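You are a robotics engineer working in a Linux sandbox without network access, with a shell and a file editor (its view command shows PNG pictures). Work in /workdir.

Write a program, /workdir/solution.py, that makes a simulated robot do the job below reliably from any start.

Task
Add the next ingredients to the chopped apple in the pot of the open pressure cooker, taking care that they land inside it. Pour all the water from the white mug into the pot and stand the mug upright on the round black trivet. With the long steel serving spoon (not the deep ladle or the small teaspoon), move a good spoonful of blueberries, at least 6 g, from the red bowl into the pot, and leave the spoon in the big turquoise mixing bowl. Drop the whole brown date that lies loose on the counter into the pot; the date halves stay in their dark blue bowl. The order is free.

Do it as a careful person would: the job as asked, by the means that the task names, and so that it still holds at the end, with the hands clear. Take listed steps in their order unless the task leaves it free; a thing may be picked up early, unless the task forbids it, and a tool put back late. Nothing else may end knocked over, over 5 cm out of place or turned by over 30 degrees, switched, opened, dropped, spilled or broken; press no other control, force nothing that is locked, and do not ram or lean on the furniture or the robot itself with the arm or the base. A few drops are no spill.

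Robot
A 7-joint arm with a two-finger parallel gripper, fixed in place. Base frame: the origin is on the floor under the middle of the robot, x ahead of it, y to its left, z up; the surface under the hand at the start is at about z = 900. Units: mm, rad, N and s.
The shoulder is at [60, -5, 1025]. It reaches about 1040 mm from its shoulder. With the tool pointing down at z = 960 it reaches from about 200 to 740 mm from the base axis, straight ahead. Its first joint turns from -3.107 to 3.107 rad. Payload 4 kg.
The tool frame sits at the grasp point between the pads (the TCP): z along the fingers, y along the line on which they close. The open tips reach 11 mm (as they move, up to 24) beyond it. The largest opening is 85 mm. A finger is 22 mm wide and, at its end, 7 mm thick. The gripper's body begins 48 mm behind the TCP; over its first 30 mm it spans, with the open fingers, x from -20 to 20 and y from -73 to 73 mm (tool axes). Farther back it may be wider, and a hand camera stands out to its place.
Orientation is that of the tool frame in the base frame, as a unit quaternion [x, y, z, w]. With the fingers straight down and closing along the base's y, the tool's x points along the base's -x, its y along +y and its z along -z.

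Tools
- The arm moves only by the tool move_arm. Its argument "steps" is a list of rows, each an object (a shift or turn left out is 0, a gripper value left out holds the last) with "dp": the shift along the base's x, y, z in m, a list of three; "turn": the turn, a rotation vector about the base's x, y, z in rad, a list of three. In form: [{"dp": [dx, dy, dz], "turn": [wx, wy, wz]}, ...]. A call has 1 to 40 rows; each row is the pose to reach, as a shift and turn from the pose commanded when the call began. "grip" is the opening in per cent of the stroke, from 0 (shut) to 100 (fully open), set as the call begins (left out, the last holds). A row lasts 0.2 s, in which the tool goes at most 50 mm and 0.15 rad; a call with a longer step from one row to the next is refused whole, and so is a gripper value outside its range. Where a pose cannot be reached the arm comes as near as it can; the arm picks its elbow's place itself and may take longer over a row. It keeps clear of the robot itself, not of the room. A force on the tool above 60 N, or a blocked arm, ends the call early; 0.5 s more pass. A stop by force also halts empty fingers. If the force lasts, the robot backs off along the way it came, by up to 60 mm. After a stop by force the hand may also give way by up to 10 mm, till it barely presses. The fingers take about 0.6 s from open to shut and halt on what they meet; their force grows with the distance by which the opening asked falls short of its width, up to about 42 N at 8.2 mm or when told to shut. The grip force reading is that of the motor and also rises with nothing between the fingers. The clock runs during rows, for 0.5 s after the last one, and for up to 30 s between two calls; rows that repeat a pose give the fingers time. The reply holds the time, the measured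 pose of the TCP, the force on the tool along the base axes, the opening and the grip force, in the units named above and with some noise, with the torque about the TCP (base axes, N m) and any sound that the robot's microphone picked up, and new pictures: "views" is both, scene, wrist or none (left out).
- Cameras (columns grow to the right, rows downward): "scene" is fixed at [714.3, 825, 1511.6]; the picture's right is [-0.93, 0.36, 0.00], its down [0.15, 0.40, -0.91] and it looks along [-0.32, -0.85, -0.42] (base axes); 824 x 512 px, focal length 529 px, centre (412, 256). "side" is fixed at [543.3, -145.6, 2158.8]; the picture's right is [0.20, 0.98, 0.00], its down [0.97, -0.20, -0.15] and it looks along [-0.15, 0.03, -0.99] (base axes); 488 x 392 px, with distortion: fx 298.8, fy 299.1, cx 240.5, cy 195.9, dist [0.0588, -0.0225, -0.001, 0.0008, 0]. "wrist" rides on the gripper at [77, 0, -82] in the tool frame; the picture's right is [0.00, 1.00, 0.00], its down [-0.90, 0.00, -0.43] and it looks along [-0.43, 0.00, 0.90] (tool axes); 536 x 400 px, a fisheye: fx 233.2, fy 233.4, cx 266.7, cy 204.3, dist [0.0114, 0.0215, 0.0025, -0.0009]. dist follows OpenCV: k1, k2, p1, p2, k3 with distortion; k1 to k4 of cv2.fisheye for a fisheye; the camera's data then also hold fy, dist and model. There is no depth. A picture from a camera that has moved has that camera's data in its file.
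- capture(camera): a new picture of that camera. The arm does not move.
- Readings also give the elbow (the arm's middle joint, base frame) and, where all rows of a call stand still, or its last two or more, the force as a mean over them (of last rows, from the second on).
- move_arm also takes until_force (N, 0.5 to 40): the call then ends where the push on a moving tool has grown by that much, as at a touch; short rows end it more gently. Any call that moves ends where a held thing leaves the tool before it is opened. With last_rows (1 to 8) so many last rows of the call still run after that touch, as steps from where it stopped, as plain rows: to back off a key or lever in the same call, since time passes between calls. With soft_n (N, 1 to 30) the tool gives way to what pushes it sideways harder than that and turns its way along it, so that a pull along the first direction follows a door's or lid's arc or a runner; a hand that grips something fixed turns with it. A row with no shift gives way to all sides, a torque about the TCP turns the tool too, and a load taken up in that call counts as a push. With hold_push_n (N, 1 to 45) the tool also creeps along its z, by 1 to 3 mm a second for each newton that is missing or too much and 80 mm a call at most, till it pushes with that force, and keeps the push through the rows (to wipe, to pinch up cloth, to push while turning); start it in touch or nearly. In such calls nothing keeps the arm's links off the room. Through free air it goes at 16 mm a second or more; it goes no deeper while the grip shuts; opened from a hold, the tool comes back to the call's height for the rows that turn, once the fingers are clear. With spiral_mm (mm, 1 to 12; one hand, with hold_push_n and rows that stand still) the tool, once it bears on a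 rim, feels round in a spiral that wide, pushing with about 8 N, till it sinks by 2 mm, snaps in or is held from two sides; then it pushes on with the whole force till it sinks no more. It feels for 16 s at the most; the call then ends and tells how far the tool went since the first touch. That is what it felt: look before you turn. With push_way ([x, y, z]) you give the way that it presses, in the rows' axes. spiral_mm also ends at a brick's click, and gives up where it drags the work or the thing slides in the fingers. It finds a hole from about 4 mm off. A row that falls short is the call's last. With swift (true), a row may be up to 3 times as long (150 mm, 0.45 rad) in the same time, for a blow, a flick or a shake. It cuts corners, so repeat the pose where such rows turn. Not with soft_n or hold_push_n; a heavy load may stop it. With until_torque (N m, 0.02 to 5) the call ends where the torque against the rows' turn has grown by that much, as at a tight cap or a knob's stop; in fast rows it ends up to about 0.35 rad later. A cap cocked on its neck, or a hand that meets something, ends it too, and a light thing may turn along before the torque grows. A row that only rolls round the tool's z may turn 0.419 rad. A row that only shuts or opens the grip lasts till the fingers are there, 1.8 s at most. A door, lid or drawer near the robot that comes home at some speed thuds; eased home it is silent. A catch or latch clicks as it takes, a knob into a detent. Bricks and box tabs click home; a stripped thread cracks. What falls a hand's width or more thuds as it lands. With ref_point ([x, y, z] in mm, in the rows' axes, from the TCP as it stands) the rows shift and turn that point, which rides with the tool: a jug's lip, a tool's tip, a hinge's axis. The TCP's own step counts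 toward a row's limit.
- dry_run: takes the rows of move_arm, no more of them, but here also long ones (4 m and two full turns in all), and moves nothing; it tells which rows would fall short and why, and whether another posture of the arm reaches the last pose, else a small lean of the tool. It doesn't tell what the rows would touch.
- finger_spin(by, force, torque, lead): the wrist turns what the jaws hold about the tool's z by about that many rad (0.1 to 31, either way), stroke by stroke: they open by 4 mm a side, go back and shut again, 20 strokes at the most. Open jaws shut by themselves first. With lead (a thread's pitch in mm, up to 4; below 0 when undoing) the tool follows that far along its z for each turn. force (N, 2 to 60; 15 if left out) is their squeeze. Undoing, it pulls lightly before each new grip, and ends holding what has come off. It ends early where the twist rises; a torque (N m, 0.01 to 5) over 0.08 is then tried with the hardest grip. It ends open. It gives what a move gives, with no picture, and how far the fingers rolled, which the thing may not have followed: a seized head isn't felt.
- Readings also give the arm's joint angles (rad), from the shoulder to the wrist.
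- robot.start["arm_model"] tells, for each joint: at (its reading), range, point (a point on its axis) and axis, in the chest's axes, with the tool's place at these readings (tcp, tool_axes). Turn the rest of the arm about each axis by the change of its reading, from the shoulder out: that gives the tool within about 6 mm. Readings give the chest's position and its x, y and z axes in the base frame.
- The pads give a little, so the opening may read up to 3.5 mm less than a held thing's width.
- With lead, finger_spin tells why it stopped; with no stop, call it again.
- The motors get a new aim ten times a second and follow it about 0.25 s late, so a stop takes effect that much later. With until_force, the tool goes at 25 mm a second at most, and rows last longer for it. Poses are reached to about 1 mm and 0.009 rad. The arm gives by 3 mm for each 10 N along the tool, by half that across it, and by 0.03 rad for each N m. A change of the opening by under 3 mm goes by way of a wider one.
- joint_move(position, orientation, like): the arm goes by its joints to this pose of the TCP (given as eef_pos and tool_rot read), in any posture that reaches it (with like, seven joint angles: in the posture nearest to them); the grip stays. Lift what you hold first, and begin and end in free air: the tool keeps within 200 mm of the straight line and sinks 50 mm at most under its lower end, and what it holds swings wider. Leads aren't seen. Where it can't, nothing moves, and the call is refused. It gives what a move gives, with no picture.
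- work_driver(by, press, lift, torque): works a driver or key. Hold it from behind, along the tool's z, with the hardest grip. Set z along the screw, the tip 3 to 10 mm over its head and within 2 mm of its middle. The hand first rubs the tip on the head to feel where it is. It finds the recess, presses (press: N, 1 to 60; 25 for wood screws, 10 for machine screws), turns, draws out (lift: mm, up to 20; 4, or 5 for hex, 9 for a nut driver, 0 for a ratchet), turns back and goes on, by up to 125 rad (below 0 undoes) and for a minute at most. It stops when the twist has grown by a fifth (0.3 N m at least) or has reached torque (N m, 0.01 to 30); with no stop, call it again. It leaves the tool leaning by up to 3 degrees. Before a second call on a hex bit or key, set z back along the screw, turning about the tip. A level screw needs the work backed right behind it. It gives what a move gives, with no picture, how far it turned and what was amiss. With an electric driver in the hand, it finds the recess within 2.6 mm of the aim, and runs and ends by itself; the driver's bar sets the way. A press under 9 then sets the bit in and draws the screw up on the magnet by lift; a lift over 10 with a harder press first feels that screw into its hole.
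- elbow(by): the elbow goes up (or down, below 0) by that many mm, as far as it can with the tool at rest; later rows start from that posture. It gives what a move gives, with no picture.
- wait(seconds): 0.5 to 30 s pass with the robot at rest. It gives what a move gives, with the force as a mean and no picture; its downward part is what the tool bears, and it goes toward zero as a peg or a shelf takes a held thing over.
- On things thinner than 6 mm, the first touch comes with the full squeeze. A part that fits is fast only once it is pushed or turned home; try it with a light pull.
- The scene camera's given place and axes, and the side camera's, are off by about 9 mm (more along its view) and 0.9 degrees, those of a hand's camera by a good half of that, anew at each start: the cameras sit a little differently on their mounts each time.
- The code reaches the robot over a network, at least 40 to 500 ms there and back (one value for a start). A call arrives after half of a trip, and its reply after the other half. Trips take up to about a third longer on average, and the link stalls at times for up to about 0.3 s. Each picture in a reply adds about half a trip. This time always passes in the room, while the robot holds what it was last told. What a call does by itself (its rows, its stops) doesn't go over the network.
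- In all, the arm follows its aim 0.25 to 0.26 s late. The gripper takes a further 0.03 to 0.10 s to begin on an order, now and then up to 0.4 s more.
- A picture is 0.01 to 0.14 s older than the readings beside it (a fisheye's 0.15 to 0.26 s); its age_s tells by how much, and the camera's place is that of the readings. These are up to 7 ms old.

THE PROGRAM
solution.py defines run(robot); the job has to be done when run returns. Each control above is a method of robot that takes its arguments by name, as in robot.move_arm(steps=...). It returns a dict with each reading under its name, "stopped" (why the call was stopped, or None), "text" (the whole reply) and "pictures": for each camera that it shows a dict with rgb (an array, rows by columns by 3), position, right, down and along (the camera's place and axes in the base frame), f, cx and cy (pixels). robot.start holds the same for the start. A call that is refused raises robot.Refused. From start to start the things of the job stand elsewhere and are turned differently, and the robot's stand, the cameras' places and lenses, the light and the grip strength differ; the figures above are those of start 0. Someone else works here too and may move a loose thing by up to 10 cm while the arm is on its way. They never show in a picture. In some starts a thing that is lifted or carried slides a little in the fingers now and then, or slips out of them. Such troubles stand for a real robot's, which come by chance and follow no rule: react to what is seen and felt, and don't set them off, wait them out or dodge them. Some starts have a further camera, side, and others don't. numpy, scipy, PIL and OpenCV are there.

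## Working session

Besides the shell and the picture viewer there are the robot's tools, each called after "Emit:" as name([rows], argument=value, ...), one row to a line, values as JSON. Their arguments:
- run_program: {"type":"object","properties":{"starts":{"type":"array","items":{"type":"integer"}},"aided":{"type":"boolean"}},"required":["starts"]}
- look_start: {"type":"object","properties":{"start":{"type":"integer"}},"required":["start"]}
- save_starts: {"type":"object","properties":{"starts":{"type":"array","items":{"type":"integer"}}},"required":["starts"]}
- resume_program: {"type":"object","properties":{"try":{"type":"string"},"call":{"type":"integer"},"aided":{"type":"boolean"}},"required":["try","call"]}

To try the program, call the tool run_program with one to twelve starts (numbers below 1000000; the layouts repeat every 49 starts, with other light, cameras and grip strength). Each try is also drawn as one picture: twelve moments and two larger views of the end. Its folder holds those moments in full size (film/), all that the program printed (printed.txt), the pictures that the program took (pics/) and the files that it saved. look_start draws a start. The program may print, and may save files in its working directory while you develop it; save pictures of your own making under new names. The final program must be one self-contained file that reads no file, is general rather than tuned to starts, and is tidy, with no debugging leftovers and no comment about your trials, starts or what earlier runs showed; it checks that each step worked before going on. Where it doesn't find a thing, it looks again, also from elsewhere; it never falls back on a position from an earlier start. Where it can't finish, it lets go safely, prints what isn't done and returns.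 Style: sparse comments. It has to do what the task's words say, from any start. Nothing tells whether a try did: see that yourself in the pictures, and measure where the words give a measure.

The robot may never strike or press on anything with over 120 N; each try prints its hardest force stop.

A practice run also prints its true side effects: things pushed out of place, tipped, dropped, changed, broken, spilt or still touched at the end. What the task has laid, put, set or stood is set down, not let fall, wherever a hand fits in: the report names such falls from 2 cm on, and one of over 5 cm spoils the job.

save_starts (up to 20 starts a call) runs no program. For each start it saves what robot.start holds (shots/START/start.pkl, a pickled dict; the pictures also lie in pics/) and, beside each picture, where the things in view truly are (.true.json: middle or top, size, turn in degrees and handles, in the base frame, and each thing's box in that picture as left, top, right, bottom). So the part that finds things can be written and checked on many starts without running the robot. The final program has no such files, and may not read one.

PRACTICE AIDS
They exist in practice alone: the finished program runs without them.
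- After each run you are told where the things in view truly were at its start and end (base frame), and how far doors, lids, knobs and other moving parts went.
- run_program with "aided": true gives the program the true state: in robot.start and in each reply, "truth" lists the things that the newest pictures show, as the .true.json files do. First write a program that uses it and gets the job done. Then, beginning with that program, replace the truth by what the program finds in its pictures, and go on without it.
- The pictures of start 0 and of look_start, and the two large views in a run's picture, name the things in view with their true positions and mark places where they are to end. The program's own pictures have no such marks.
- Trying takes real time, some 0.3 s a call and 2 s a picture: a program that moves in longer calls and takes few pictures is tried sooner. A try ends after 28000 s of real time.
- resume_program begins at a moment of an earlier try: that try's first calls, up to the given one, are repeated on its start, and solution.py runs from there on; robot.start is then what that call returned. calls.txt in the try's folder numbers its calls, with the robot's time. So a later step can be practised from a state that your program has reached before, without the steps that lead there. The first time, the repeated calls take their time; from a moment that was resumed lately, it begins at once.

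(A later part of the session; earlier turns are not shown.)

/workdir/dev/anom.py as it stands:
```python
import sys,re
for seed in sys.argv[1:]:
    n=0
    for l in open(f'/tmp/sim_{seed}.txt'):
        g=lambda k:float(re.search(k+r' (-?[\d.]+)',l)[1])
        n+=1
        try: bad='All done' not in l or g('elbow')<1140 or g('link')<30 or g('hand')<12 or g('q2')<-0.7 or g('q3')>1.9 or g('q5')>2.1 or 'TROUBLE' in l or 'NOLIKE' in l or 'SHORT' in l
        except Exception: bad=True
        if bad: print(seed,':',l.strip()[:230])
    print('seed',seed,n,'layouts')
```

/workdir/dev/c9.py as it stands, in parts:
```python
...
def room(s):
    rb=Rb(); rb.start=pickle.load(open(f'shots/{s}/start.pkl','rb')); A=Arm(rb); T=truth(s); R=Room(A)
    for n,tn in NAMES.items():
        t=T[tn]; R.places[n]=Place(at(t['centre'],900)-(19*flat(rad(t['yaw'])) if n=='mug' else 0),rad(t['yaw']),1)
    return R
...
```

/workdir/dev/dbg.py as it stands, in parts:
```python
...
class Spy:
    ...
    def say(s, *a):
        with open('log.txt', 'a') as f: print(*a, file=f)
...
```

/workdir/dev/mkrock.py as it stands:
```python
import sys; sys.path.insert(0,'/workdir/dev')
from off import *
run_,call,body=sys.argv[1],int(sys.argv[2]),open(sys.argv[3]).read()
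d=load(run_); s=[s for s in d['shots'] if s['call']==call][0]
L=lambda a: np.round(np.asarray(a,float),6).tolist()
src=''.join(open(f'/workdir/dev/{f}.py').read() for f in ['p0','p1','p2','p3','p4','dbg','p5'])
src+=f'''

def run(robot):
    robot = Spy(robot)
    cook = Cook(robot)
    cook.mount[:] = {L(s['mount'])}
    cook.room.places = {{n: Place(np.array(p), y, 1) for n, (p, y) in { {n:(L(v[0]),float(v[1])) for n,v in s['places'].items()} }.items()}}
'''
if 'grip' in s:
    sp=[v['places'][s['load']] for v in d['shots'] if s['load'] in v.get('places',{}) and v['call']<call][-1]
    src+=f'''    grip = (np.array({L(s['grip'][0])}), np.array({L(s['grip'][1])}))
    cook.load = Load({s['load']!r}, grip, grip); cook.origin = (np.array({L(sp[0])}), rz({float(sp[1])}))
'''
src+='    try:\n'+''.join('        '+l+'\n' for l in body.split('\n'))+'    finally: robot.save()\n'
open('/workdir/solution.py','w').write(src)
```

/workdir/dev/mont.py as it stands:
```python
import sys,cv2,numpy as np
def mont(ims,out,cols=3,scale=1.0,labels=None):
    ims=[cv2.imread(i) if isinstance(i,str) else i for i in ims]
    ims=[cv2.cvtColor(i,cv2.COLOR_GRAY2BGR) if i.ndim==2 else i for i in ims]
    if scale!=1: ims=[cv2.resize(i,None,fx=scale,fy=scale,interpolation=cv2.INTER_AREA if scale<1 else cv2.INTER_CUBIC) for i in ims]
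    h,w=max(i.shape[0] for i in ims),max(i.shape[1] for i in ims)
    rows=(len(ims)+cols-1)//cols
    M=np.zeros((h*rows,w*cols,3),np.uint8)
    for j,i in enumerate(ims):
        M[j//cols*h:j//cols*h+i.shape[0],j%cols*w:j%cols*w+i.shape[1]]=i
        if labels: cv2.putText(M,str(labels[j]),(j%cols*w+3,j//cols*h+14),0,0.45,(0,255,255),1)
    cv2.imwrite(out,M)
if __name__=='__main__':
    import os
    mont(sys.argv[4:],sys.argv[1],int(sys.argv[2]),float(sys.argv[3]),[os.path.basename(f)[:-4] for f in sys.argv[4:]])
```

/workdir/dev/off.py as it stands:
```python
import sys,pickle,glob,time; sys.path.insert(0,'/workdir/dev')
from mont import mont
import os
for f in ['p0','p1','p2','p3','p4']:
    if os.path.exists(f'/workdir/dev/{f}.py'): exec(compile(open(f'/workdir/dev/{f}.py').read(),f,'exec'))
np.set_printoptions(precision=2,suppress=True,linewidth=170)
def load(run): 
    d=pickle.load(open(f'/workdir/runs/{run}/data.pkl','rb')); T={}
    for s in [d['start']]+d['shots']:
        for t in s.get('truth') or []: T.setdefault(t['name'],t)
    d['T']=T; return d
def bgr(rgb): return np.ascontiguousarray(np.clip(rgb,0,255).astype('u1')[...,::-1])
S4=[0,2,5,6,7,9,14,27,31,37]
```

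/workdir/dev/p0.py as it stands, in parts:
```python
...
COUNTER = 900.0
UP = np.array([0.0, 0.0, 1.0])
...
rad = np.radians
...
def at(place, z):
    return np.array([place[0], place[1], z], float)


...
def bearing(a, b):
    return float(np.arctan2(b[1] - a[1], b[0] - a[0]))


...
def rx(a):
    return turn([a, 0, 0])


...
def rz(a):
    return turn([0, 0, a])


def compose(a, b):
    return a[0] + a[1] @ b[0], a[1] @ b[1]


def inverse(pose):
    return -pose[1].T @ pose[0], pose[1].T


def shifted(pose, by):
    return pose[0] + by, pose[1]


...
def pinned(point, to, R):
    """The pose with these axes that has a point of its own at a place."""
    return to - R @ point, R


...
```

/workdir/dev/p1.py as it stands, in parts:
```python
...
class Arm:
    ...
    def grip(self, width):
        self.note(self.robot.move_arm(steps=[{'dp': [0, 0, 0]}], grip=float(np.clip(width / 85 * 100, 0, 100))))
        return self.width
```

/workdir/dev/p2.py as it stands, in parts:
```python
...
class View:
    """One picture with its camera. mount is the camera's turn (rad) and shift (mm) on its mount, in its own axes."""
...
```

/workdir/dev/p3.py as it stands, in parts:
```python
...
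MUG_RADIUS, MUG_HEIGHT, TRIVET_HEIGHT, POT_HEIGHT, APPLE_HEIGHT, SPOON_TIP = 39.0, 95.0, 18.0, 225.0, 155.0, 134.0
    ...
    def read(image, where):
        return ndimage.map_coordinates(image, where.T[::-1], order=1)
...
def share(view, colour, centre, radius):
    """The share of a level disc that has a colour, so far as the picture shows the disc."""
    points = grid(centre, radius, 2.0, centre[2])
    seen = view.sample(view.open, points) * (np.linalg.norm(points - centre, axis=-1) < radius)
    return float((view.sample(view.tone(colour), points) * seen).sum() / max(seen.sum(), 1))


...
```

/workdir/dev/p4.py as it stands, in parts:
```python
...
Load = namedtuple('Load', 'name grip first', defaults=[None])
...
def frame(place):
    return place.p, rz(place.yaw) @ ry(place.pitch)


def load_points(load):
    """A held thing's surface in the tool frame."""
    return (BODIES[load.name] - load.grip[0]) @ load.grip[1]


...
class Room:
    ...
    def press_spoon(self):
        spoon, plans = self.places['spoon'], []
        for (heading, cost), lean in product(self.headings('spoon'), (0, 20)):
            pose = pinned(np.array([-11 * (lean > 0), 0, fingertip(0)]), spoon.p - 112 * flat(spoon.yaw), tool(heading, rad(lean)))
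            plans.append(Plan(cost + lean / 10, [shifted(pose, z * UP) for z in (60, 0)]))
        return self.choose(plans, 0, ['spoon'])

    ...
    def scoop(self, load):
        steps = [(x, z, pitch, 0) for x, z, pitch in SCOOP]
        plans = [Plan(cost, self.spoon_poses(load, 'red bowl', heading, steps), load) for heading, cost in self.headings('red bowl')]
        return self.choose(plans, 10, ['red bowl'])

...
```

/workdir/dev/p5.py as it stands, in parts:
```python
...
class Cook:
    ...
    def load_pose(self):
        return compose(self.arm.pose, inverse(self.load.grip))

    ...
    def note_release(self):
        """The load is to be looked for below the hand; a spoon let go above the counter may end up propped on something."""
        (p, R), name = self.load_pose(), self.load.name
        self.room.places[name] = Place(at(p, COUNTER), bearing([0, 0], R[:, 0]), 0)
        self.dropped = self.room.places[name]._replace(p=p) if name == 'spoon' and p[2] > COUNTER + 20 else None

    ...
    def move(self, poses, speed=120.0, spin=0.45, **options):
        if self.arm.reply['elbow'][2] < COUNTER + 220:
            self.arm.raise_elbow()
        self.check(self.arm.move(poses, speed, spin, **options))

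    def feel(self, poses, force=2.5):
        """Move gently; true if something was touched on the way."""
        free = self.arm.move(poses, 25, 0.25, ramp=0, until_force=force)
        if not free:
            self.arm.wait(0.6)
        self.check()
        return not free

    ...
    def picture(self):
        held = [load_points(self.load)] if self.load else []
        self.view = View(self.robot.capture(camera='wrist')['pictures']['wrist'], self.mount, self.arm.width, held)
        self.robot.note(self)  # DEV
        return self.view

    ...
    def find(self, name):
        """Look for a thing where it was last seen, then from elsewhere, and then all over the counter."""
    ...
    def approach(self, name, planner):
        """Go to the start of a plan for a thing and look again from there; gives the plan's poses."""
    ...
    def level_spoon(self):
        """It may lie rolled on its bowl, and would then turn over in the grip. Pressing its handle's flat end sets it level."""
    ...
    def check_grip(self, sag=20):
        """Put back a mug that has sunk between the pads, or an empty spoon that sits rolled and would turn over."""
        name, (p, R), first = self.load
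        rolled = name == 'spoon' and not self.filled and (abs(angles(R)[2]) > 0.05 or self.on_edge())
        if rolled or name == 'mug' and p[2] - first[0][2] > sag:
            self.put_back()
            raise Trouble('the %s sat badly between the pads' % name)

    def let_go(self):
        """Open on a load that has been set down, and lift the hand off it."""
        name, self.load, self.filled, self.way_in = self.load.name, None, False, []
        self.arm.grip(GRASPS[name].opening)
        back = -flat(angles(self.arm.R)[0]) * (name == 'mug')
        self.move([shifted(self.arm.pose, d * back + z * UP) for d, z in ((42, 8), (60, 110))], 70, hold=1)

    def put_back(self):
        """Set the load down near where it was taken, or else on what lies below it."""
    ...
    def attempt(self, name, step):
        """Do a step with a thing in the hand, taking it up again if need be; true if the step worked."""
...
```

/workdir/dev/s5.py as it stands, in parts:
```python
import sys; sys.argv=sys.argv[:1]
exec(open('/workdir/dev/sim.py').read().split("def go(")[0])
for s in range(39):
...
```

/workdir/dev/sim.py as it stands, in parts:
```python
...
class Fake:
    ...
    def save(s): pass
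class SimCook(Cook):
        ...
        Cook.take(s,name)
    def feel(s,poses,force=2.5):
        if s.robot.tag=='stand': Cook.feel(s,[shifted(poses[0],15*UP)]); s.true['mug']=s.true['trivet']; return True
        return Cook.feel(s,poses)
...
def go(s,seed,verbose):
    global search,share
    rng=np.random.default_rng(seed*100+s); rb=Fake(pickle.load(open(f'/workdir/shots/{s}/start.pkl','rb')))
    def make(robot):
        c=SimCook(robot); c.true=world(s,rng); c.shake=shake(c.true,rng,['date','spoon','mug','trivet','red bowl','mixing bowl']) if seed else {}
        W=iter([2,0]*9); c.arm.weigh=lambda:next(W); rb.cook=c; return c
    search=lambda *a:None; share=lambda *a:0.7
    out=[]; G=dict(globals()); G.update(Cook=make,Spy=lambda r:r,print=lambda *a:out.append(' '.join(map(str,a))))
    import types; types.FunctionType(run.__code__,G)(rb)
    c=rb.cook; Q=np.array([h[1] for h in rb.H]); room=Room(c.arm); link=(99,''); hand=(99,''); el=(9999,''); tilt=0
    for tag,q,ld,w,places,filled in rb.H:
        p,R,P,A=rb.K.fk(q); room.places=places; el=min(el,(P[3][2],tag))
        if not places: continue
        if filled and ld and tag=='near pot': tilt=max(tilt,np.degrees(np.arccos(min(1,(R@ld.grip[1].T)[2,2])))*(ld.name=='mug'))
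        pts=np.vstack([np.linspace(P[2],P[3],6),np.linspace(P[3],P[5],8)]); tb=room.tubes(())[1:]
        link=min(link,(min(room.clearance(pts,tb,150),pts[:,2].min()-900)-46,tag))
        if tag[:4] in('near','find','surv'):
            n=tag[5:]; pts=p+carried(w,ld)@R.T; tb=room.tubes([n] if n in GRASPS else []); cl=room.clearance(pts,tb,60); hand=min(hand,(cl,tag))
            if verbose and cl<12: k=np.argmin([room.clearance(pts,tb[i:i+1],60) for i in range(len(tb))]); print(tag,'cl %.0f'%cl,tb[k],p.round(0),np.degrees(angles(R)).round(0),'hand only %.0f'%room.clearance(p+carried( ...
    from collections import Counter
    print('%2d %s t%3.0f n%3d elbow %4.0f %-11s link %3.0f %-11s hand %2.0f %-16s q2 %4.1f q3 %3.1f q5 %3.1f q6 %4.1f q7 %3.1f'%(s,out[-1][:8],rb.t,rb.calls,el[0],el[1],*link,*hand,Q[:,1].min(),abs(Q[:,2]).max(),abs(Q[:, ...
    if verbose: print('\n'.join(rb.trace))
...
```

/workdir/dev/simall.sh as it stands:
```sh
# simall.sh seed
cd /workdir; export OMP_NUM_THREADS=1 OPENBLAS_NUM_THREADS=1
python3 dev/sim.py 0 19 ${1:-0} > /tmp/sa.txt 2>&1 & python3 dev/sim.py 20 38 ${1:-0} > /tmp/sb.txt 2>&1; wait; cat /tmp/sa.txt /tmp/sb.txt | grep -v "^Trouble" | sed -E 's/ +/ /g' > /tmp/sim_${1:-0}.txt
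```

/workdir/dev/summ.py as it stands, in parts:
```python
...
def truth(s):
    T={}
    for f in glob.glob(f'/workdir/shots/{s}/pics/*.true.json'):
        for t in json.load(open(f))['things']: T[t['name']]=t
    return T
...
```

```bash
cd /workdir; grep -h "STATE\|TROUBLE\|stopped\|hardest\|HELD\|COUNT" runs/036_start49/log.txt | cut -c1-120
```

```text
HELD take spoon spoon score 0.49 slide 0.0  | [ 1.  1. -1.] dtilt 4 | [ 1.  1. -1.] dtilt 4
HELD take spoon spoon score 0.52 slide 0.0  | [-1.  1.  0.] dtilt 4 | [-1.  1.  0.] dtilt 4
STATE carried 2 [277.0, -248.0, 950.0] -88.0 10.0
HELD near red bowl spoon score 0.78 slide 6.6  | [-0.  0. -0.] dtilt 3 | [ 1.  0. -0.] dtilt 0
STATE at bowl 3 [412.0, 325.0, 1002.0] -26.0 10.0
  #54 move t238 p[429.0, 317.3, 990.2] h-27 l-4 b0 F[0.1, -0.2, -0.2] M[0.01, -0.03, 0.01] w0.0 f32.2 q[0.6, 0.5, -0.1, 
TROUBLE the spoon slipped out
HELD take spoon spoon score 0.68 slide 12.4  | [-1.  0. -3.] dtilt -4 | [-0.  1. -3.] dtilt 1
COUNT 8
STATE carried 3 [395.0, 333.0, 1015.0] -28.0 9.8
HELD near red bowl spoon score 0.78 slide 14.4  | [-0. -1. -3.] dtilt 5 | [-0. -1. -3.] dtilt -1
STATE at bowl 5 [474.0, 198.0, 1000.0] 78.0 9.8
STATE dipped 4 [474.0, 195.0, 997.0] 79.0 9.8
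HELD near red bowl spoon score 0.65 slide 4.2  | [-2.  1. -3.] dtilt 2 | [ 0.  1. -3.] dtilt 1
HELD near red bowl spoon score 0.74 slide 5.5  | [-0. -2. -3.] dtilt 2 | [ 0. -1. -3.] dtilt -0
HELD count spoon score 0.73 slide 2.7  | [-1. -5. -6.] dtilt 3 | [-0. -4. -6.] dtilt 4
COUNT 15
HELD near red bowl spoon score 0.70 slide 5.4  | [-2. -4. -6.] dtilt 4 | [-0.  0. -5.] dtilt 3
HELD count spoon score 0.65 slide 22.0  | [-1. -8. -8.] dtilt -4 | [-1. -5. -8.] dtilt 1
COUNT 12
HELD near red bowl spoon score 0.66 slide 1.3  | [-2. -4. -8.] dtilt 6 | [-2. -5. -8.] dtilt 6
HELD count spoon score 0.63 slide 4.2  | [-1. -3. -9.] dtilt 5 | [-0. -2. -9.] dtilt 7
COUNT 12
HELD near pot spoon score 0.58 slide 30.9  | [-7.  2. -9.] dtilt 2 | [-18.   4. -10.] dtilt 4
HELD near pot spoon score 0.65 slide 6.9  | [-12.  11. -15.] dtilt 14 | [-11.  10. -15.] dtilt 11
HELD tip spoon score 0.58 slide 6.8  | [-11.  11. -13.] dtilt 8 | [ -6.   6. -12.] dtilt 9
COUNT 0
TROUBLE too few berries are in the pot
HELD near red bowl spoon score 0.50 slide 0.0  | [-11.   3. -11.] dtilt 9 | [-11.   3. -11.] dtilt 9
HELD count spoon score 0.43 slide 0.0  | [-10.   3. -12.] dtilt 7 | [-10.   3. -12.] dtilt 7
COUNT 0
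HELD near red bowl spoon score 0.52 slide 0.0  | [-12.   3. -11.] dtilt 7 | [-12.   3. -11.] dtilt 7
HELD count spoon score 0.50 slide 0.0  | [-14.   3. -14.] dtilt -1 | [-14.   3. -14.] dtilt -1
COUNT 0
HELD near red bowl spoon score 0.57 slide 0.0  | [-16.   4. -13.] dtilt 2 | [-16.   4. -13.] dtilt 2
  #168 move t483 p[396.9, 304.1, 1003.4] h-12 l50 b-0 F[0.2, -0.7, -0.7] M[0.0, -0.01, 0.0] w0.1 f32.1 q[1.5, 0.3, 0.2, 
TROUBLE the spoon slipped out
HELD take spoon spoon score 0.66 slide 3.8  | [ 0.  1. -1.] dtilt 2 | [ 1.  1. -2.] dtilt 1
COUNT 0
HELD near red bowl spoon score 0.80 slide 6.1  | [-1. -1. -2.] dtilt 3 | [-1.  0. -2.] dtilt 0
HELD count spoon score 0.77 slide 5.4  | [-1.  1. -2.] dtilt 3 | [-0. -1. -2.] dtilt 1
COUNT 9
HELD near pot spoon score 0.68 slide 10.7  | [-1.  0. -1.] dtilt 0 | [-1.  0. -0.] dtilt 4
HELD tip spoon score 0.68 slide 9.7  | [-0. -0. -1.] dtilt 3 | [ 2. -0. -1.] dtilt -0
COUNT 0
HELD near mixing bowl spoon score 0.71 slide 10.6  | [-1.  1. -3.] dtilt 4 | [ 1.  0. -3.] dtilt -0
HELD lay spoon score 0.63 slide 0.6  | [ 0.  1. -2.] dtilt -0 | [ 0.  1. -2.] dtilt -0
HELD lay spoon score 0.63 slide 1.2  | [ 0.  0. -2.] dtilt -0 | [-0.  0. -2.] dtilt -0
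```

```bash
cd /workdir; cat > /tmp/body.py <<'E'
def state(tag):
    cook.picture(); t = robot.truth['serving spoon']; robot.say('STATE', tag, t['tilt'], t['centre'], t['yaw'], cook.arm.width)
level = cook.level_spoon
def wrapped():
    state('before'); level(); state('after')
cook.level_spoon = wrapped
for bank in (35, -35):
    cook.find('spoon'); poses = cook.approach('spoon', cook.room.take_spoon); place = cook.room.places['spoon']
    F = frame(place); g = compose(inverse(F), poses[-1])
    pose = compose(compose(F, pinned(np.array([0, 0, 17.]), np.array([0, 0, 24.]), rx(rad(bank)))), g)
    cook.arm.grip(22); cook.move([shifted(pose, 40 * UP)], 60); cook.feel([pose]); cook.arm.grip(0); cook.way_in = []
    cook.arm.move([shifted(poses[-1], 60 * UP)], 60); state('gripped')
    if cook.arm.width < 1: cook.arm.grip(34); continue
    cook.room.places.pop('spoon'); cook.load = Load('spoon', g, g); cook.origin = F
    cook.attempt('spoon', lambda: (cook.approach('red bowl', lambda: cook.room.scoop(cook.load)), cook.check_grip()))
    state('retaken'); cook.put_back(); robot.save()
E
python3 dev/mkrock.py 030_start49 62 /tmp/body.py
```

```text
(no output)
```

Emit:
resume_program(try="030_start49", call=62, aided=true)

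```text
start 49: the program crashed; ended at 160 s after 10 calls; force stops 0; side effects: none; picture: runs/037_start49/film.png
truly, at the start (base frame, mm): mug middle [292.0, -472.0, 947.0], turned -175.0 degrees; inner pot middle [782.0, -150.0, 1056.0], turned -57.0 degrees; trivet middle [390.0, -30.0, 909.0], turned -90.0 degrees; serving spoon middle [270.0, -250.0, 911.0], turned -90.0 degrees; blueberry bowl middle [493.0, 284.0, 928.0], turned -93.0 degrees; mixing bowl middle [280.0, 140.0, 943.0], turned -90.0 degrees; date middle [344.0, -203.0, 910.0], turned 154.0 degrees; pressure key middle [659.0, -186.0, 1053.0], slid to -0.0 (shut 0.0, open 2.0); steam key middle [659.0, -186.0, 1032.0], slid to -0.0 (shut 0.0, open 2.0); stop key middle [659.0, -186.0, 1004.0], slid to -0.0 (shut 0.0, open 2.0); spatula middle [567.0, -35.0, 927.0], turned 64.0 degrees; apple piece middle [715.0, -126.0, 1047.0], turned -58.0 degrees; apple piece middle [735.0, -176.0, 1057.0], turned 129.0 degrees; minutes dial middle [669.0, -225.0, 976.0], turned to 0.0 degrees (shut 0.0, open 270.0); simmer key middle [701.0, -249.0, 1053.0], slid to -0.0 (shut 0.0, open 2.0); apple piece middle [741.0, -105.0, 1031.0], turned -137.0 degrees
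truly, at the end (base frame, mm): mug middle [292.0, -472.0, 947.0], turned -175.0 degrees; inner pot middle [782.0, -150.0, 1056.0], turned -57.0 degrees; trivet middle [390.0, -30.0, 909.0], turned -90.0 degrees; serving spoon middle [270.0, -250.0, 911.0], turned -90.0 degrees; blueberry bowl middle [493.0, 284.0, 928.0], turned -93.0 degrees; mixing bowl middle [280.0, 140.0, 943.0], turned -90.0 degrees; date middle [819.0, -153.0, 1061.0], turned -14.0 degrees; spatula middle [567.0, -35.0, 927.0], turned 64.0 degrees; stop key middle [659.0, -186.0, 1004.0], slid to -0.0 (shut 0.0, open 2.0); steam key middle [659.0, -186.0, 1032.0], slid to -0.0 (shut 0.0, open 2.0); minutes dial middle [669.0, -225.0, 976.0], turned to 0.0 degrees (shut 0.0, open 270.0); pressure key middle [659.0, -186.0, 1053.0], slid to -0.0 (shut 0.0, open 2.0); dial middle [550.0, -570.0, 948.0], turned to 0.0 degrees (shut 0.0, open 355.0); kitchen timer middle [550.0, -570.0, 917.0], turned -80.0 degrees; start key middle [701.0, -249.0, 1004.0], slid to -0.0 (shut 0.0, open 2.0); warm key middle [701.0, -249.0, 1032.0], slid to -0.0 (shut 0.0, open 2.0)
truly, parts that move: pressure key slides from 0 (shut) to 2 (open) mm: -0 at the start, -0 to -0 on the way, -0 at the end; steam key slides from 0 (shut) to 2 (open) mm: -0 at the start, -0 to -0 on the way, -0 at the end; stop key slides from 0 (shut) to 2 (open) mm: -0 at the start, -0 to -0 on the way, -0 at the end; minutes dial turns from 0 (shut) to 270 (open) degrees: 0 at the start, 0 to 0 on the way, 0 at the end; simmer key slides from 0 (shut) to 2 (open) mm: -0 at the start, -0 to -0 on the way, -0 at the end; warm key slides from 0 (shut) to 2 (open) mm: -0 at the start, -0 to -0 on the way, -0 at the end; start key slides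 from 0 (shut) to 2 (open) mm: -0 at the start, -0 to -0 on the way, -0 at the end; dial turns from 0 (shut) to 355 (open) degrees: 0 at the start, 0 to 0 on the way, 0 at the end
Traceback (most recent call last):
  File "solution.py", line 1414, in run
    cook.arm.grip(22); cook.move([shifted(pose, 40 * UP)], 60); cook.feel([pose]); cook.arm.grip(0); cook.way_in = []
                       ~~~~~~~~~^^^^^^^^^^^^^^^^^^^^^^^^^^^^^^
  File "solution.py", line 1020, in move
    self.check(self.arm.move(poses, speed, spin, **options))
    ~~~~~~~~~~^^^^^^^^^^^^^^^^^^^^^^^^^^^^^^^^^^^^^^^^^^^^^^
  File "solution.py", line 1015, in check
    need(free, 'the arm was stopped')
    ~~~~^^^^^^^^^^^^^^^^^^^^^^^^^^^^^
  File "solution.py", line 965, in need
    raise kind(trouble)
<run_path>.Trouble: the arm was stopped
```

```bash
cd /workdir; grep -h "STATE\|TROUBLE\|stopped\|hardest\|HELD\|COUNT" runs/037_start49/log.txt | cut -c1-120
```

```text
(no output)
```

```bash
cd /workdir; tail -1 runs/037_start49/log.txt | cut -c1-330; sed -i 's/for bank in (35, -35)/for bank in (-35, -30)/' /tmp/body.py; python3 dev/mkrock.py 030_start49 62 /tmp/body.py
```

```text
  #10 wait t160 p[263.0, -250.3, 978.9] h-90 l25 b30 F[0.2, -0.8, -0.1] M[0.0, -0.03, -0.02] w21.6 f0.2 q[-1.8, -0.3, -0.5, 2.5, -1.1, 0.5, 0.5] 
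```

Emit:
resume_program(try="030_start49", call=62, aided=true)

```text
start 49: the program ran to its end; ended at 196 s after 33 calls; force stops 0; side effects: none; picture: runs/038_start49/film.png
truly, at the start (base frame, mm): mug middle [292.0, -472.0, 947.0], turned -175.0 degrees; inner pot middle [782.0, -150.0, 1056.0], turned -57.0 degrees; trivet middle [390.0, -30.0, 909.0], turned -90.0 degrees; serving spoon middle [270.0, -250.0, 911.0], turned -90.0 degrees; blueberry bowl middle [493.0, 284.0, 928.0], turned -93.0 degrees; mixing bowl middle [280.0, 140.0, 943.0], turned -90.0 degrees; date middle [344.0, -203.0, 910.0], turned 154.0 degrees; pressure key middle [659.0, -186.0, 1053.0], slid to -0.0 (shut 0.0, open 2.0); steam key middle [659.0, -186.0, 1032.0], slid to -0.0 (shut 0.0, open 2.0); stop key middle [659.0, -186.0, 1004.0], slid to -0.0 (shut 0.0, open 2.0); spatula middle [567.0, -35.0, 927.0], turned 64.0 degrees; apple piece middle [715.0, -126.0, 1047.0], turned -58.0 degrees; apple piece middle [735.0, -176.0, 1057.0], turned 129.0 degrees; minutes dial middle [669.0, -225.0, 976.0], turned to 0.0 degrees (shut 0.0, open 270.0); simmer key middle [701.0, -249.0, 1053.0], slid to -0.0 (shut 0.0, open 2.0); apple piece middle [741.0, -105.0, 1031.0], turned -137.0 degrees
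truly, at the end (base frame, mm): mug middle [292.0, -472.0, 947.0], turned -175.0 degrees; inner pot middle [782.0, -150.0, 1056.0], turned -57.0 degrees; trivet middle [390.0, -30.0, 909.0], turned -90.0 degrees; serving spoon middle [267.0, -250.0, 911.0], turned -90.0 degrees; blueberry bowl middle [493.0, 284.0, 928.0], turned -93.0 degrees; mixing bowl middle [280.0, 140.0, 943.0], turned -90.0 degrees; date middle [819.0, -153.0, 1061.0], turned -14.0 degrees; spatula middle [567.0, -35.0, 927.0], turned 64.0 degrees; minutes dial middle [669.0, -225.0, 976.0], turned to 0.0 degrees (shut 0.0, open 270.0); dial middle [550.0, -570.0, 948.0], turned to 0.0 degrees (shut 0.0, open 355.0); kitchen timer middle [550.0, -570.0, 917.0], turned -80.0 degrees
truly, parts that move: pressure key slides from 0 (shut) to 2 (open) mm: -0 at the start, -0 to -0 on the way, -0 at the end; steam key slides from 0 (shut) to 2 (open) mm: -0 at the start, -0 to -0 on the way, -0 at the end; stop key slides from 0 (shut) to 2 (open) mm: -0 at the start, -0 to -0 on the way, -0 at the end; minutes dial turns from 0 (shut) to 270 (open) degrees: 0 at the start, 0 to 0 on the way, 0 at the end; simmer key slides from 0 (shut) to 2 (open) mm: -0 at the start, -0 to -0 on the way, -0 at the end; warm key slides from 0 (shut) to 2 (open) mm: -0 at the start, -0 to -0 on the way, -0 at the end; start key slides from 0 (shut) to 2 (open) mm: -0 at the start, -0 to -0 on the way, -0 at the end; dial turns from 0 (shut) to 355 (open) degrees: 0 at the start, 0 to 0 on the way, 0 at the end
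```

```bash
cd /workdir; grep -h "STATE\|TROUBLE\|stopped\|hardest\|HELD\|COUNT" runs/038_start49/log.txt | cut -c1-120
```

```text
  #10 move t156 p[275.4, -249.8, 947.4] h-89 l25 b-35 F[0.7, 0.6, 1.0] M[-0.03, -0.02, -0.07] w21.5 f0.1 q[-0.4, 0.4, -0
STATE gripped 3 [269.0, -250.0, 911.0] -90.0 0.0
  #28 move t189 p[273.5, -248.9, 947.2] h-90 l25 b-30 F[0.0, 0.0, 1.8] M[0.02, 0.02, 0.01] w22.0 f0.1 q[-0.4, 0.4, -0.0,
STATE gripped 17 [267.0, -250.0, 911.0] -90.0 0.0
```

```bash
cd /workdir; cat > /tmp/body.py <<'E'
def state(tag):
    cook.picture(); t = robot.truth['serving spoon']; robot.say('STATE', tag, t['tilt'], t['centre'], t['yaw'], cook.arm.width)
level = cook.level_spoon
def wrapped():
    state('before'); level(); state('after')
def lay(bank):
    g = cook.load.grip; p, R = cook.load_pose()
    pose = compose(pinned(np.array([0, 0, 30.]), at(p, COUNTER + 30), rz(bearing([0, 0], R[:, 0])) @ rx(rad(bank))), g)
    cook.move([shifted(pose, 25 * UP)], 60); cook.move([shifted(pose, 4 * UP)], 20, hold=2); cook.note_release(); cook.let_go()
cook.level_spoon = lambda: None
for bank in (-13, 13):
    cook.attempt('spoon', lambda: lay(-18 * np.sign(bank)))
    cook.level_spoon = wrapped
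    cook.find('spoon'); poses = cook.approach('spoon', cook.room.take_spoon); place = cook.room.places['spoon']; state('lying')
    F = frame(place); g = compose(inverse(F), poses[-1])
    pose = compose(compose(F, pinned(np.array([0, 0, 17.]), np.array([0, 0, 20.]), rx(rad(bank)))), g)
    cook.arm.grip(20); cook.move([shifted(pose, 40 * UP)], 60); cook.feel([pose]); cook.arm.grip(0); cook.way_in = []
    cook.arm.move([shifted(poses[-1], 60 * UP)], 60); state('gripped')
    if cook.arm.width < 1: cook.arm.grip(34); continue
    cook.room.places.pop('spoon'); cook.load = Load('spoon', g, g); cook.origin = F
    cook.attempt('spoon', lambda: (cook.approach('red bowl', lambda: cook.room.scoop(cook.load)), cook.check_grip()))
    state('retaken'); robot.save()
E
python3 dev/mkrock.py 030_start49 62 /tmp/body.py
```

```text
(no output)
```

Emit:
resume_program(try="030_start49", call=62, aided=true)

```text
start 49: the program ran to its end; ended at 396 s after 132 calls; force stops 0; side effects: spilled 4 ml or g; serving spoon is still touched; something was spilt; picture: runs/039_start49/film.png
truly, at the start (base frame, mm): mug middle [292.0, -472.0, 947.0], turned -175.0 degrees; inner pot middle [782.0, -150.0, 1056.0], turned -57.0 degrees; trivet middle [390.0, -30.0, 909.0], turned -90.0 degrees; serving spoon middle [270.0, -250.0, 911.0], turned -90.0 degrees; blueberry bowl middle [493.0, 284.0, 928.0], turned -93.0 degrees; mixing bowl middle [280.0, 140.0, 943.0], turned -90.0 degrees; date middle [344.0, -203.0, 910.0], turned 154.0 degrees; pressure key middle [659.0, -186.0, 1053.0], slid to -0.0 (shut 0.0, open 2.0); steam key middle [659.0, -186.0, 1032.0], slid to -0.0 (shut 0.0, open 2.0); stop key middle [659.0, -186.0, 1004.0], slid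 to -0.0 (shut 0.0, open 2.0); spatula middle [567.0, -35.0, 927.0], turned 64.0 degrees; apple piece middle [715.0, -126.0, 1047.0], turned -58.0 degrees; apple piece middle [735.0, -176.0, 1057.0], turned 129.0 degrees; minutes dial middle [669.0, -225.0, 976.0], turned to 0.0 degrees (shut 0.0, open 270.0); simmer key middle [701.0, -249.0, 1053.0], slid to -0.0 (shut 0.0, open 2.0); apple piece middle [741.0, -105.0, 1031.0], turned -137.0 degrees
truly, at the end (base frame, mm): mug middle [292.0, -472.0, 947.0], turned -175.0 degrees; inner pot middle [782.0, -150.0, 1056.0], turned -57.0 degrees; trivet middle [390.0, -30.0, 909.0], turned -90.0 degrees; serving spoon middle [531.0, 177.0, 1000.0], turned 90.0 degrees; blueberry bowl middle [534.0, 267.0, 928.0], turned -92.0 degrees; mixing bowl middle [280.0, 140.0, 943.0], turned -90.0 degrees; date middle [819.0, -153.0, 1061.0], turned -14.0 degrees; date bowl middle [643.0, 92.0, 919.0], turned -90.0 degrees; date half middle [653.0, 107.0, 912.0], turned 26.0 degrees; date half middle [653.0, 73.0, 912.0], turned 0.0 degrees; spatula middle [567.0, -35.0, 927.0], turned 64.0 degrees; apple piece middle [741.0, -105.0, 1031.0], turned -137.0 degrees; apple piece middle [752.0, -95.0, 1050.0], turned -147.0 degrees; apple piece middle [715.0, -126.0, 1047.0], turned -58.0 degrees; apple piece middle [777.0, -81.0, 1048.0], turned -123.0 degrees; apple piece middle [781.0, -114.0, 1049.0], turned 69.0 degrees
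truly, parts that move: pressure key slides from 0 (shut) to 2 (open) mm: -0 at the start, -0 to -0 on the way, -0 at the end; steam key slides from 0 (shut) to 2 (open) mm: -0 at the start, -0 to -0 on the way, -0 at the end; stop key slides from 0 (shut) to 2 (open) mm: -0 at the start, -0 to -0 on the way, -0 at the end; minutes dial turns from 0 (shut) to 270 (open) degrees: 0 at the start, 0 to 0 on the way, 0 at the end; simmer key slides from 0 (shut) to 2 (open) mm: -0 at the start, -0 to -0 on the way, -0 at the end; warm key slides from 0 (shut) to 2 (open) mm: -0 at the start, -0 to -0 on the way, -0 at the end; start key slides from 0 (shut) to 2 (open) mm: -0 at the start, -0 to -0 on the way, -0 at the end; dial turns from 0 (shut) to 355 (open) degrees: 0 at the start, 0 to 0 on the way, 0 at the end
Trouble: the spoon sat badly between the pads
```

```bash
cd /workdir; grep -h "STATE\|TROUBLE\|stopped\|hardest\|HELD\|COUNT" runs/039_start49/log.txt | cut -c1-120
```

```text
HELD take spoon spoon score 0.49 slide 0.0  | [-0.  0. -0.] dtilt 4 | [-0.  0. -0.] dtilt 4
STATE lying 14 [280.0, -250.0, 911.0] -88.0 33.8
STATE gripped 8 [280.0, -251.0, 969.0] -87.0 10.3
HELD near red bowl spoon score 0.69 slide 3.5  | [ 0.  0. -2.] dtilt 8 | [ 1.  0. -2.] dtilt 7
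STATE retaken 8 [413.0, 325.0, 999.0] -26.0 10.3
STATE lying 13 [440.0, 302.0, 953.0] -21.0 34.2
  #70 move t273 p[444.0, 298.6, 978.9] h-24 l22 b13 F[0.6, 0.0, 0.4] M[0.0, 0.02, 0.01] w20.1 f0.1 q[0.9, 0.3, 0.0, 1.9,
STATE gripped 22 [438.0, 302.0, 1006.0] -23.0 9.7
HELD near red bowl spoon score 0.69 slide 20.2  | [-3. -2. -9.] dtilt 18 | [-5. -1. -8.] dtilt -1
HELD near red bowl spoon score 0.69 slide 0.0  | [-5.  2. -9.] dtilt 70 | [-5.  2. -9.] dtilt 70
  #91 move t315 p[439.0, 297.1, 986.0] h-22 l28 b19 F[-0.3, 0.0, -1.3] M[0.03, 0.04, -0.04] w2.5 f34.0 q[0.9, 0.2, -0.1,
TROUBLE the spoon sat badly between the pads
HELD take spoon spoon score 0.71 slide 1.6  | [-0.  0. -2.] dtilt 1 | [ 0.  0. -2.] dtilt 1
COUNT 0
HELD near red bowl spoon score 0.78 slide 0.8  | [-0. -0. -1.] dtilt 2 | [ 0. -1. -2.] dtilt 2
STATE retaken 2 [531.0, 177.0, 1000.0] 90.0 11.6
```

```bash
cd /workdir; python3 - <<'E'
s=open('/workdir/dev/sim.py').read()
if "s.robot.obj=None" not in s:
    s=s.replace("    def feel(s,poses,force=2.5):\n","    def level_spoon(s):\n        o=s.robot.obj; s.robot.obj=None; s.robot.ev+=['NOPRESS']*(not s.room.press_spoon()); Cook.level_spoon(s); s.robot.obj=o; s.robot.tag='near spoon'\n    def feel(s,poses,force=2.5):\n")
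    s=s.replace("if tag[:4] in('near','find','surv'):\n            n=tag[5:]","if tag[:4] in('near','find','surv','leve'):\n            n='spoon' if tag=='level' else tag[5:]")
    open('/workdir/dev/sim.py','w').write(s)
E
sh dev/simall.sh 1; python3 dev/anom.py 1 | cut -c1-220; grep -c NOPRESS /tmp/sim_1.txt; grep -c "All done" /tmp/sim_1.txt
cat > /tmp/m.py <<'E'
exec(open('/workdir/dev/off.py').read())
L=[]
for r in ('030_start61','030_start78','030_start85'):
    S=load(r)['shots']; i=[k for k,s in enumerate(S) if s['tag']=='drop'][0]
    L+=[(S[i-1],r+' before'),(S[i],'after')]
mont([bgr(s['rgb'][0:300,100:436]) for s,_ in L],'/workdir/v/a.png',4,1.2,[t for _,t in L])
E
python3 /tmp/m.py
```

```text
1 : 0 All done t435 n180 elbow 1262 tip link 29 take mug hand 23 near red bowl q2 -0.4 q3 1.1 q5 1.1 q6 0.4 q7 2.5 q1 1.6 w0 tilt 2 q4 0.70 r*3 TROUBLE the spoon was moved (near spoon)*1
1 : 1 All done t519 n210 elbow 1248 pour link 99 hand 17 near pot q2 -0.4 q3 1.3 q5 1.0 q6 0.5 q7 3.0 q1 1.6 w0 tilt 3 q4 0.52 r*6 TROUBLE the spoon was moved (near spoon)*1
1 : 2 All done t442 n184 elbow 1218 pour link 99 hand 16 near pot q2 -0.4 q3 1.3 q5 1.2 q6 0.3 q7 2.4 q1 1.4 w0 tilt 0 q4 0.53 r*2 TROUBLE the spoon was moved (near spoon)*1
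1 : 3 All done t514 n216 elbow 1229 pour link 97 pour hand 16 near pot q2 -0.5 q3 0.8 q5 1.3 q6 0.6 q7 2.5 q1 1.7 w0 tilt 1 q4 0.71 r*6 TROUBLE there is no room at the spoon (find spoon)*1 TROUBLE there is no room at the
1 : 4 All done t475 n193 elbow 1189 pour link 99 hand 24 near pot q2 -0.4 q3 0.9 q5 1.1 q6 0.6 q7 2.8 q1 1.6 w0 tilt 2 q4 0.44 r*6 TROUBLE the spoon was moved (near spoon)*1
1 : 5 All done t476 n193 elbow 1224 pour link 99 hand 16 near pot q2 -0.6 q3 1.3 q5 1.2 q6 0.6 q7 3.0 q1 1.6 w0 tilt 1 q4 0.61 r*4 TROUBLE the spoon was moved (near spoon)*1
1 : 7 All done t437 n180 elbow 1252 pour link 99 hand 17 near pot q2 -0.4 q3 1.0 q5 1.0 q6 0.7 q7 2.5 q1 1.6 w0 tilt 4 q4 0.84 r*5 TROUBLE the spoon was moved (near spoon)*1
1 : 8 All done t427 n175 elbow 1273 pour link 99 hand 29 near pot q2 -0.4 q3 0.9 q5 1.2 q6 0.7 q7 2.5 q1 1.8 w0 tilt 4 q4 0.55 r*3 TROUBLE the spoon was moved (near spoon)*1
1 : 9 All done t556 n233 elbow 1261 pour link 99 hand 17 near pot q2 -0.5 q3 0.9 q5 1.1 q6 0.4 q7 2.6 q1 1.7 w0 tilt 4 q4 0.84 r*12 TROUBLE there is no room at the date (find date)*3 TROUBLE the spoon was moved (near spo
1 : 10 All done t449 n187 elbow 1211 pour link 88 pour hand 20 near red bowl q2 -0.4 q3 1.1 q5 1.2 q6 0.5 q7 2.5 q1 1.7 w0 tilt 2 q4 0.56 r*2 TROUBLE the spoon was moved (near spoon)*1
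1 : 11 All done t446 n183 elbow 1252 pour link 67 take mug hand 16 near pot q2 -0.4 q3 1.3 q5 1.1 q6 0.4 q7 2.5 q1 1.6 w0 tilt 2 q4 0.84 r*4 TROUBLE the spoon was moved (near spoon)*1
1 : 12 All done t499 n202 elbow 1262 pour link 99 hand 16 near pot q2 -0.6 q3 0.9 q5 1.2 q6 0.7 q7 2.7 q1 1.9 w0 tilt 4 q4 0.57 r*6 TROUBLE the spoon was moved (near spoon)*1
1 : 13 All done t422 n174 elbow 1215 pour link 99 hand 17 near pot q2 -0.4 q3 0.9 q5 1.2 q6 0.6 q7 2.5 q1 1.7 w0 tilt 1 q4 0.62 r*3 TROUBLE the spoon was moved (near spoon)*1
1 : 14 All done t445 n183 elbow 1240 pour link 77 take mug hand 17 near pot q2 -0.4 q3 0.9 q5 1.4 q6 0.5 q7 2.6 q1 1.6 w0 tilt 3 q4 0.41 r*2 TROUBLE the spoon was moved (near spoon)*1
1 : 15 All done t453 n188 elbow 1245 take mug link 99 hand 17 near pot q2 -0.4 q3 1.2 q5 1.2 q6 0.4 q7 2.5 q1 1.7 w0 tilt 4 q4 0.55 r*4 TROUBLE the spoon was moved (near spoon)*1
1 : 16 All done t488 n200 elbow 1252 take mug link 99 hand 16 near pot q2 -0.7 q3 1.6 q5 1.2 q6 0.6 q7 2.8 q1 1.7 w0 tilt 2 q4 0.54 r*6 TROUBLE the spoon was moved (near spoon)*1
1 : 17 All done t554 n235 elbow 1250 pour link 99 hand 16 near pot q2 -0.4 q3 1.2 q5 1.0 q6 0.6 q7 2.5 q1 1.7 w0 tilt 4 q4 0.72 r*6 TROUBLE there is no room at the spoon (find spoon)*1 TROUBLE there is no room at the spo
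1 : 18 All done t479 n193 elbow 1257 pour link 99 hand 17 near pot q2 -0.4 q3 1.2 q5 1.2 q6 0.6 q7 2.9 q1 1.7 w0 tilt 1 q4 0.91 r*4 TROUBLE the spoon was moved (near spoon)*1
1 : 19 All done t471 n196 elbow 1218 pour link 99 hand 16 level q2 -0.4 q3 1.3 q5 1.2 q6 0.5 q7 2.7 q1 1.6 w0 tilt 0 q4 0.55 r*3 TROUBLE the spoon was moved (near spoon)*1
1 : 20 All done t455 n183 elbow 1250 pour link 77 take mug hand 15 find trivet q2 -0.4 q3 1.2 q5 1.1 q6 0.6 q7 2.9 q1 1.6 w0 tilt 1 q4 0.87 r*2 TROUBLE the spoon was moved (near spoon)*1
1 : 21 All done t478 n194 elbow 1234 pour link 99 hand 17 near pot q2 -0.4 q3 1.0 q5 1.2 q6 0.6 q7 3.0 q1 1.6 w0 tilt 3 q4 0.52 r*2 TROUBLE the spoon was moved (near spoon)*1
1 : 22 All done t426 n177 elbow 1228 pour link 99 hand 17 near pot q2 -0.4 q3 0.8 q5 1.2 q6 -0.0 q7 2.5 q1 1.6 w0 tilt 1 q4 0.63 r*3 TROUBLE the spoon was moved (near spoon)*1
1 : 23 All done t462 n187 elbow 1252 pour link 99 hand 16 find trivet q2 -0.7 q3 1.0 q5 1.4 q6 0.5 q7 2.8 q1 1.9 w0 tilt 3 q4 0.31 r*9 TROUBLE the spoon was moved (near spoon)*1
1 : 24 All done t474 n195 elbow 1250 pour link 99 hand 17 near pot q2 -0.4 q3 1.2 q5 1.0 q6 0.4 q7 2.5 q1 1.6 w0 tilt 4 q4 0.60 r*3 TROUBLE the spoon was moved (near spoon)*1
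1 : 25 All done t456 n186 elbow 1237 pour link 55 near mug hand 16 near pot q2 -0.4 q3 0.8 q5 1.2 q6 0.7 q7 3.0 q1 1.7 w0 tilt 1 q4 0.62 r*3 TROUBLE the spoon was moved (near spoon)*1
1 : 26 All done t436 n180 elbow 1252 pour link 99 hand 16 find trivet q2 -0.4 q3 1.0 q5 1.0 q6 0.5 q7 2.5 q1 1.6 w0 tilt 3 q4 0.65 r*2 TROUBLE the spoon was moved (near spoon)*1
1 : 27 All done t486 n198 elbow 1229 pour link 68 near mug hand 9 near date q2 -0.5 q3 0.8 q5 1.3 q6 0.7 q7 3.0 q1 1.6 w0 tilt 0 q4 0.55 r*5 TROUBLE the spoon was moved (near spoon)*1
1 : 28 All done t425 n176 elbow 1228 pour link 99 hand 17 near pot q2 -0.4 q3 1.1 q5 1.1 q6 -0.1 q7 2.5 q1 1.6 w0 tilt 2 q4 0.71 r*3 TROUBLE the spoon was moved (near spoon)*1
1 : 29 All done t464 n193 elbow 1248 pour link 99 hand 16 near pot q2 -0.4 q3 1.3 q5 1.1 q6 0.4 q7 2.5 q1 1.6 w0 tilt 4 q4 0.66 r*4 TROUBLE the spoon was moved (near spoon)*1
1 : 30 All done t468 n195 elbow 1223 pour link 43 take mug hand 21 near mug q2 -0.4 q3 0.9 q5 1.1 q6 0.5 q7 2.5 q1 1.6 w0 tilt 3 q4 0.55 r*3 TROUBLE the spoon was moved (near spoon)*1
1 : 31 All done t456 n186 elbow 1257 pour link 74 take spoon hand 17 near pot q2 -0.4 q3 1.2 q5 1.2 q6 0.6 q7 2.8 q1 1.7 w0 tilt 1 q4 0.90 r*2 TROUBLE the spoon was moved (near spoon)*1
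1 : 32 All done t464 n189 elbow 1257 pour link 91 take spoon hand 16 near pot q2 -0.4 q3 1.2 q5 1.2 q6 0.6 q7 2.6 q1 1.7 w0 tilt 1 q4 0.91 r*3 TROUBLE the spoon was moved (near spoon)*1
1 : 33 All done t427 n179 elbow 1229 pour link 99 hand 16 near pot q2 -0.6 q3 0.9 q5 1.2 q6 0.6 q7 2.5 q1 1.7 w0 tilt 0 q4 0.71 r*4 TROUBLE the spoon was moved (near spoon)*1
1 : 34 All done t480 n193 elbow 1250 pour link 99 hand 17 near pot q2 -0.6 q3 1.2 q5 1.3 q6 0.6 q7 2.8 q1 1.6 w0 tilt 1 q4 0.61 r*8 TROUBLE the spoon was moved (near spoon)*1
1 : 35 All done t431 n179 elbow 1228 pour link 99 pour hand 16 near pot q2 -0.4 q3 0.9 q5 1.2 q6 0.5 q7 2.6 q1 1.6 w0 tilt 3 q4 0.71 r*2 TROUBLE the spoon was moved (near spoon)*1
1 : 36 All done t447 n184 elbow 1214 pour link 68 take mug hand 16 near pot q2 -0.4 q3 0.8 q5 1.2 q6 0.5 q7 2.8 q1 1.4 w0 tilt 3 q4 0.65 r*2 TROUBLE the spoon was moved (near spoon)*1
1 : 37 All done t558 n236 elbow 1235 pour link 99 hand 17 near pot q2 -0.5 q3 0.9 q5 1.2 q6 0.6 q7 3.0 q1 1.7 w0 tilt 2 q4 0.53 r*6 TROUBLE there is no room at the spoon (find spoon)*1 TROUBLE there is no room at the spo
1 : 38 All done t486 n200 elbow 1250 pour link 99 hand 16 near pot q2 -0.5 q3 1.2 q5 1.1 q6 0.5 q7 2.8 q1 1.6 w0 tilt 2 q4 0.87 r*7 TROUBLE the spoon was moved (near spoon)*1
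seed 1 39 layouts
0
39
```

View /workdir/v/a.png

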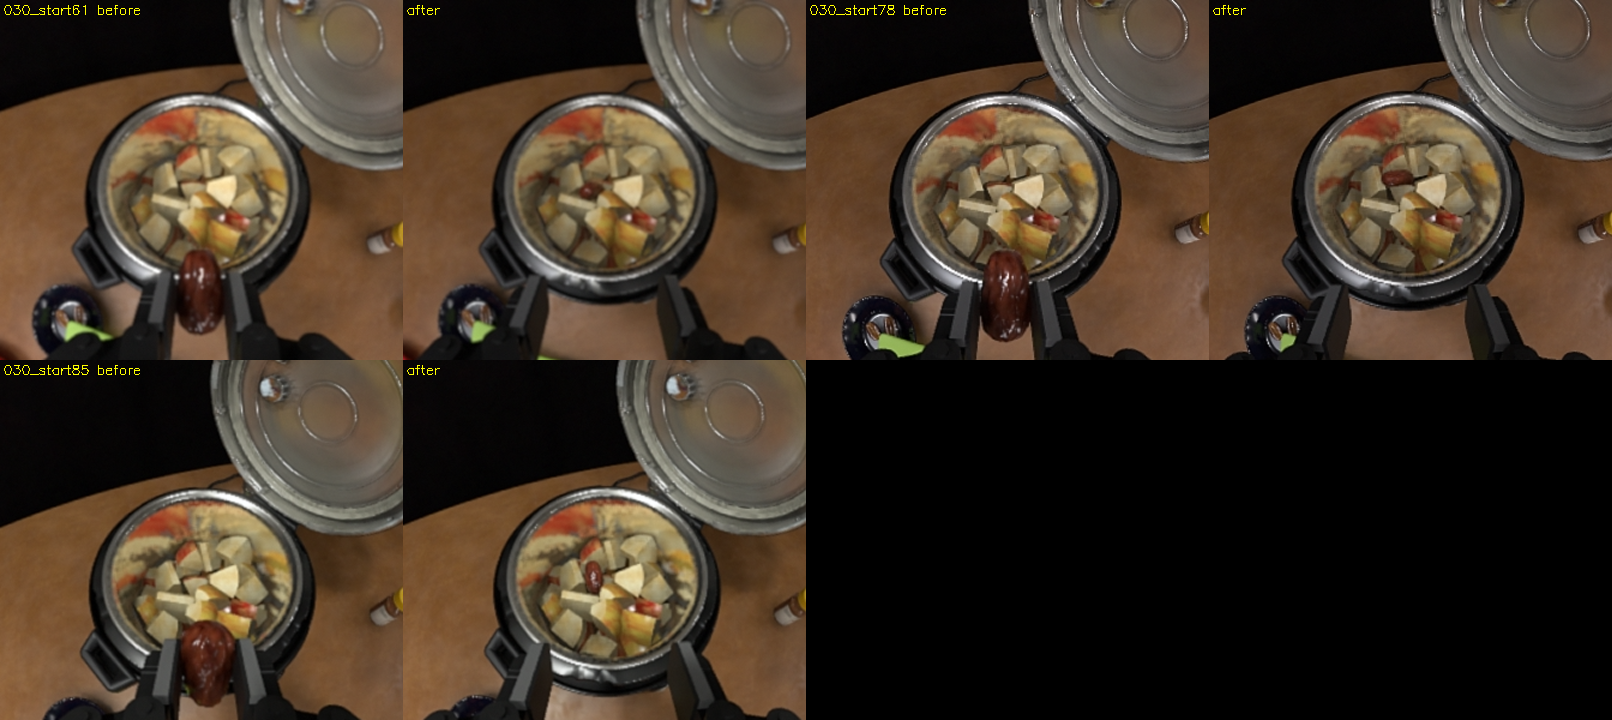

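```bash
cd /workdir; cat > /tmp/m.py <<'E'
exec(open('/workdir/dev/off.py').read())
R=(50,60,70,85); out=[]
for f in sorted(glob.glob('/workdir/runs/02[349]_*/data.pkl')+glob.glob('/workdir/runs/030*/data.pkl')):
    S=pickle.load(open(f,'rb'))['shots']; I=[k for k,s in enumerate(S) if s['tag']=='drop']
    if not I: continue
    a,b=S[I[0]-1],S[I[0]]; c=b['places']['pot'][0]+APPLE_HEIGHT*UP
    va=View(a,a['mount'],a['width'],[load_points(Load('date',a['grip']))]); vb=View(b,b['mount'],b['width'])
    out.append([share(vb,'brown',c,r)-share(va,'brown',c,r) for r in R])
out=np.array(out); np.set_printoptions(precision=3)
for r,o in zip(R,out.T): print(r,len(o),np.sort(o)[:8],np.median(o))
E
python3 /tmp/m.py
```

```text
50 32 [0.034 0.04  0.043 0.045 0.048 0.05  0.051 0.051] 0.06249626167118549
60 32 [0.026 0.031 0.033 0.035 0.035 0.035 0.039 0.039] 0.04568524844944477
70 32 [0.01  0.014 0.024 0.026 0.027 0.027 0.027 0.028] 0.03506339620798826
85 32 [-0.     0.004  0.018  0.019  0.02   0.021  0.022  0.022] 0.02737827692180872
```

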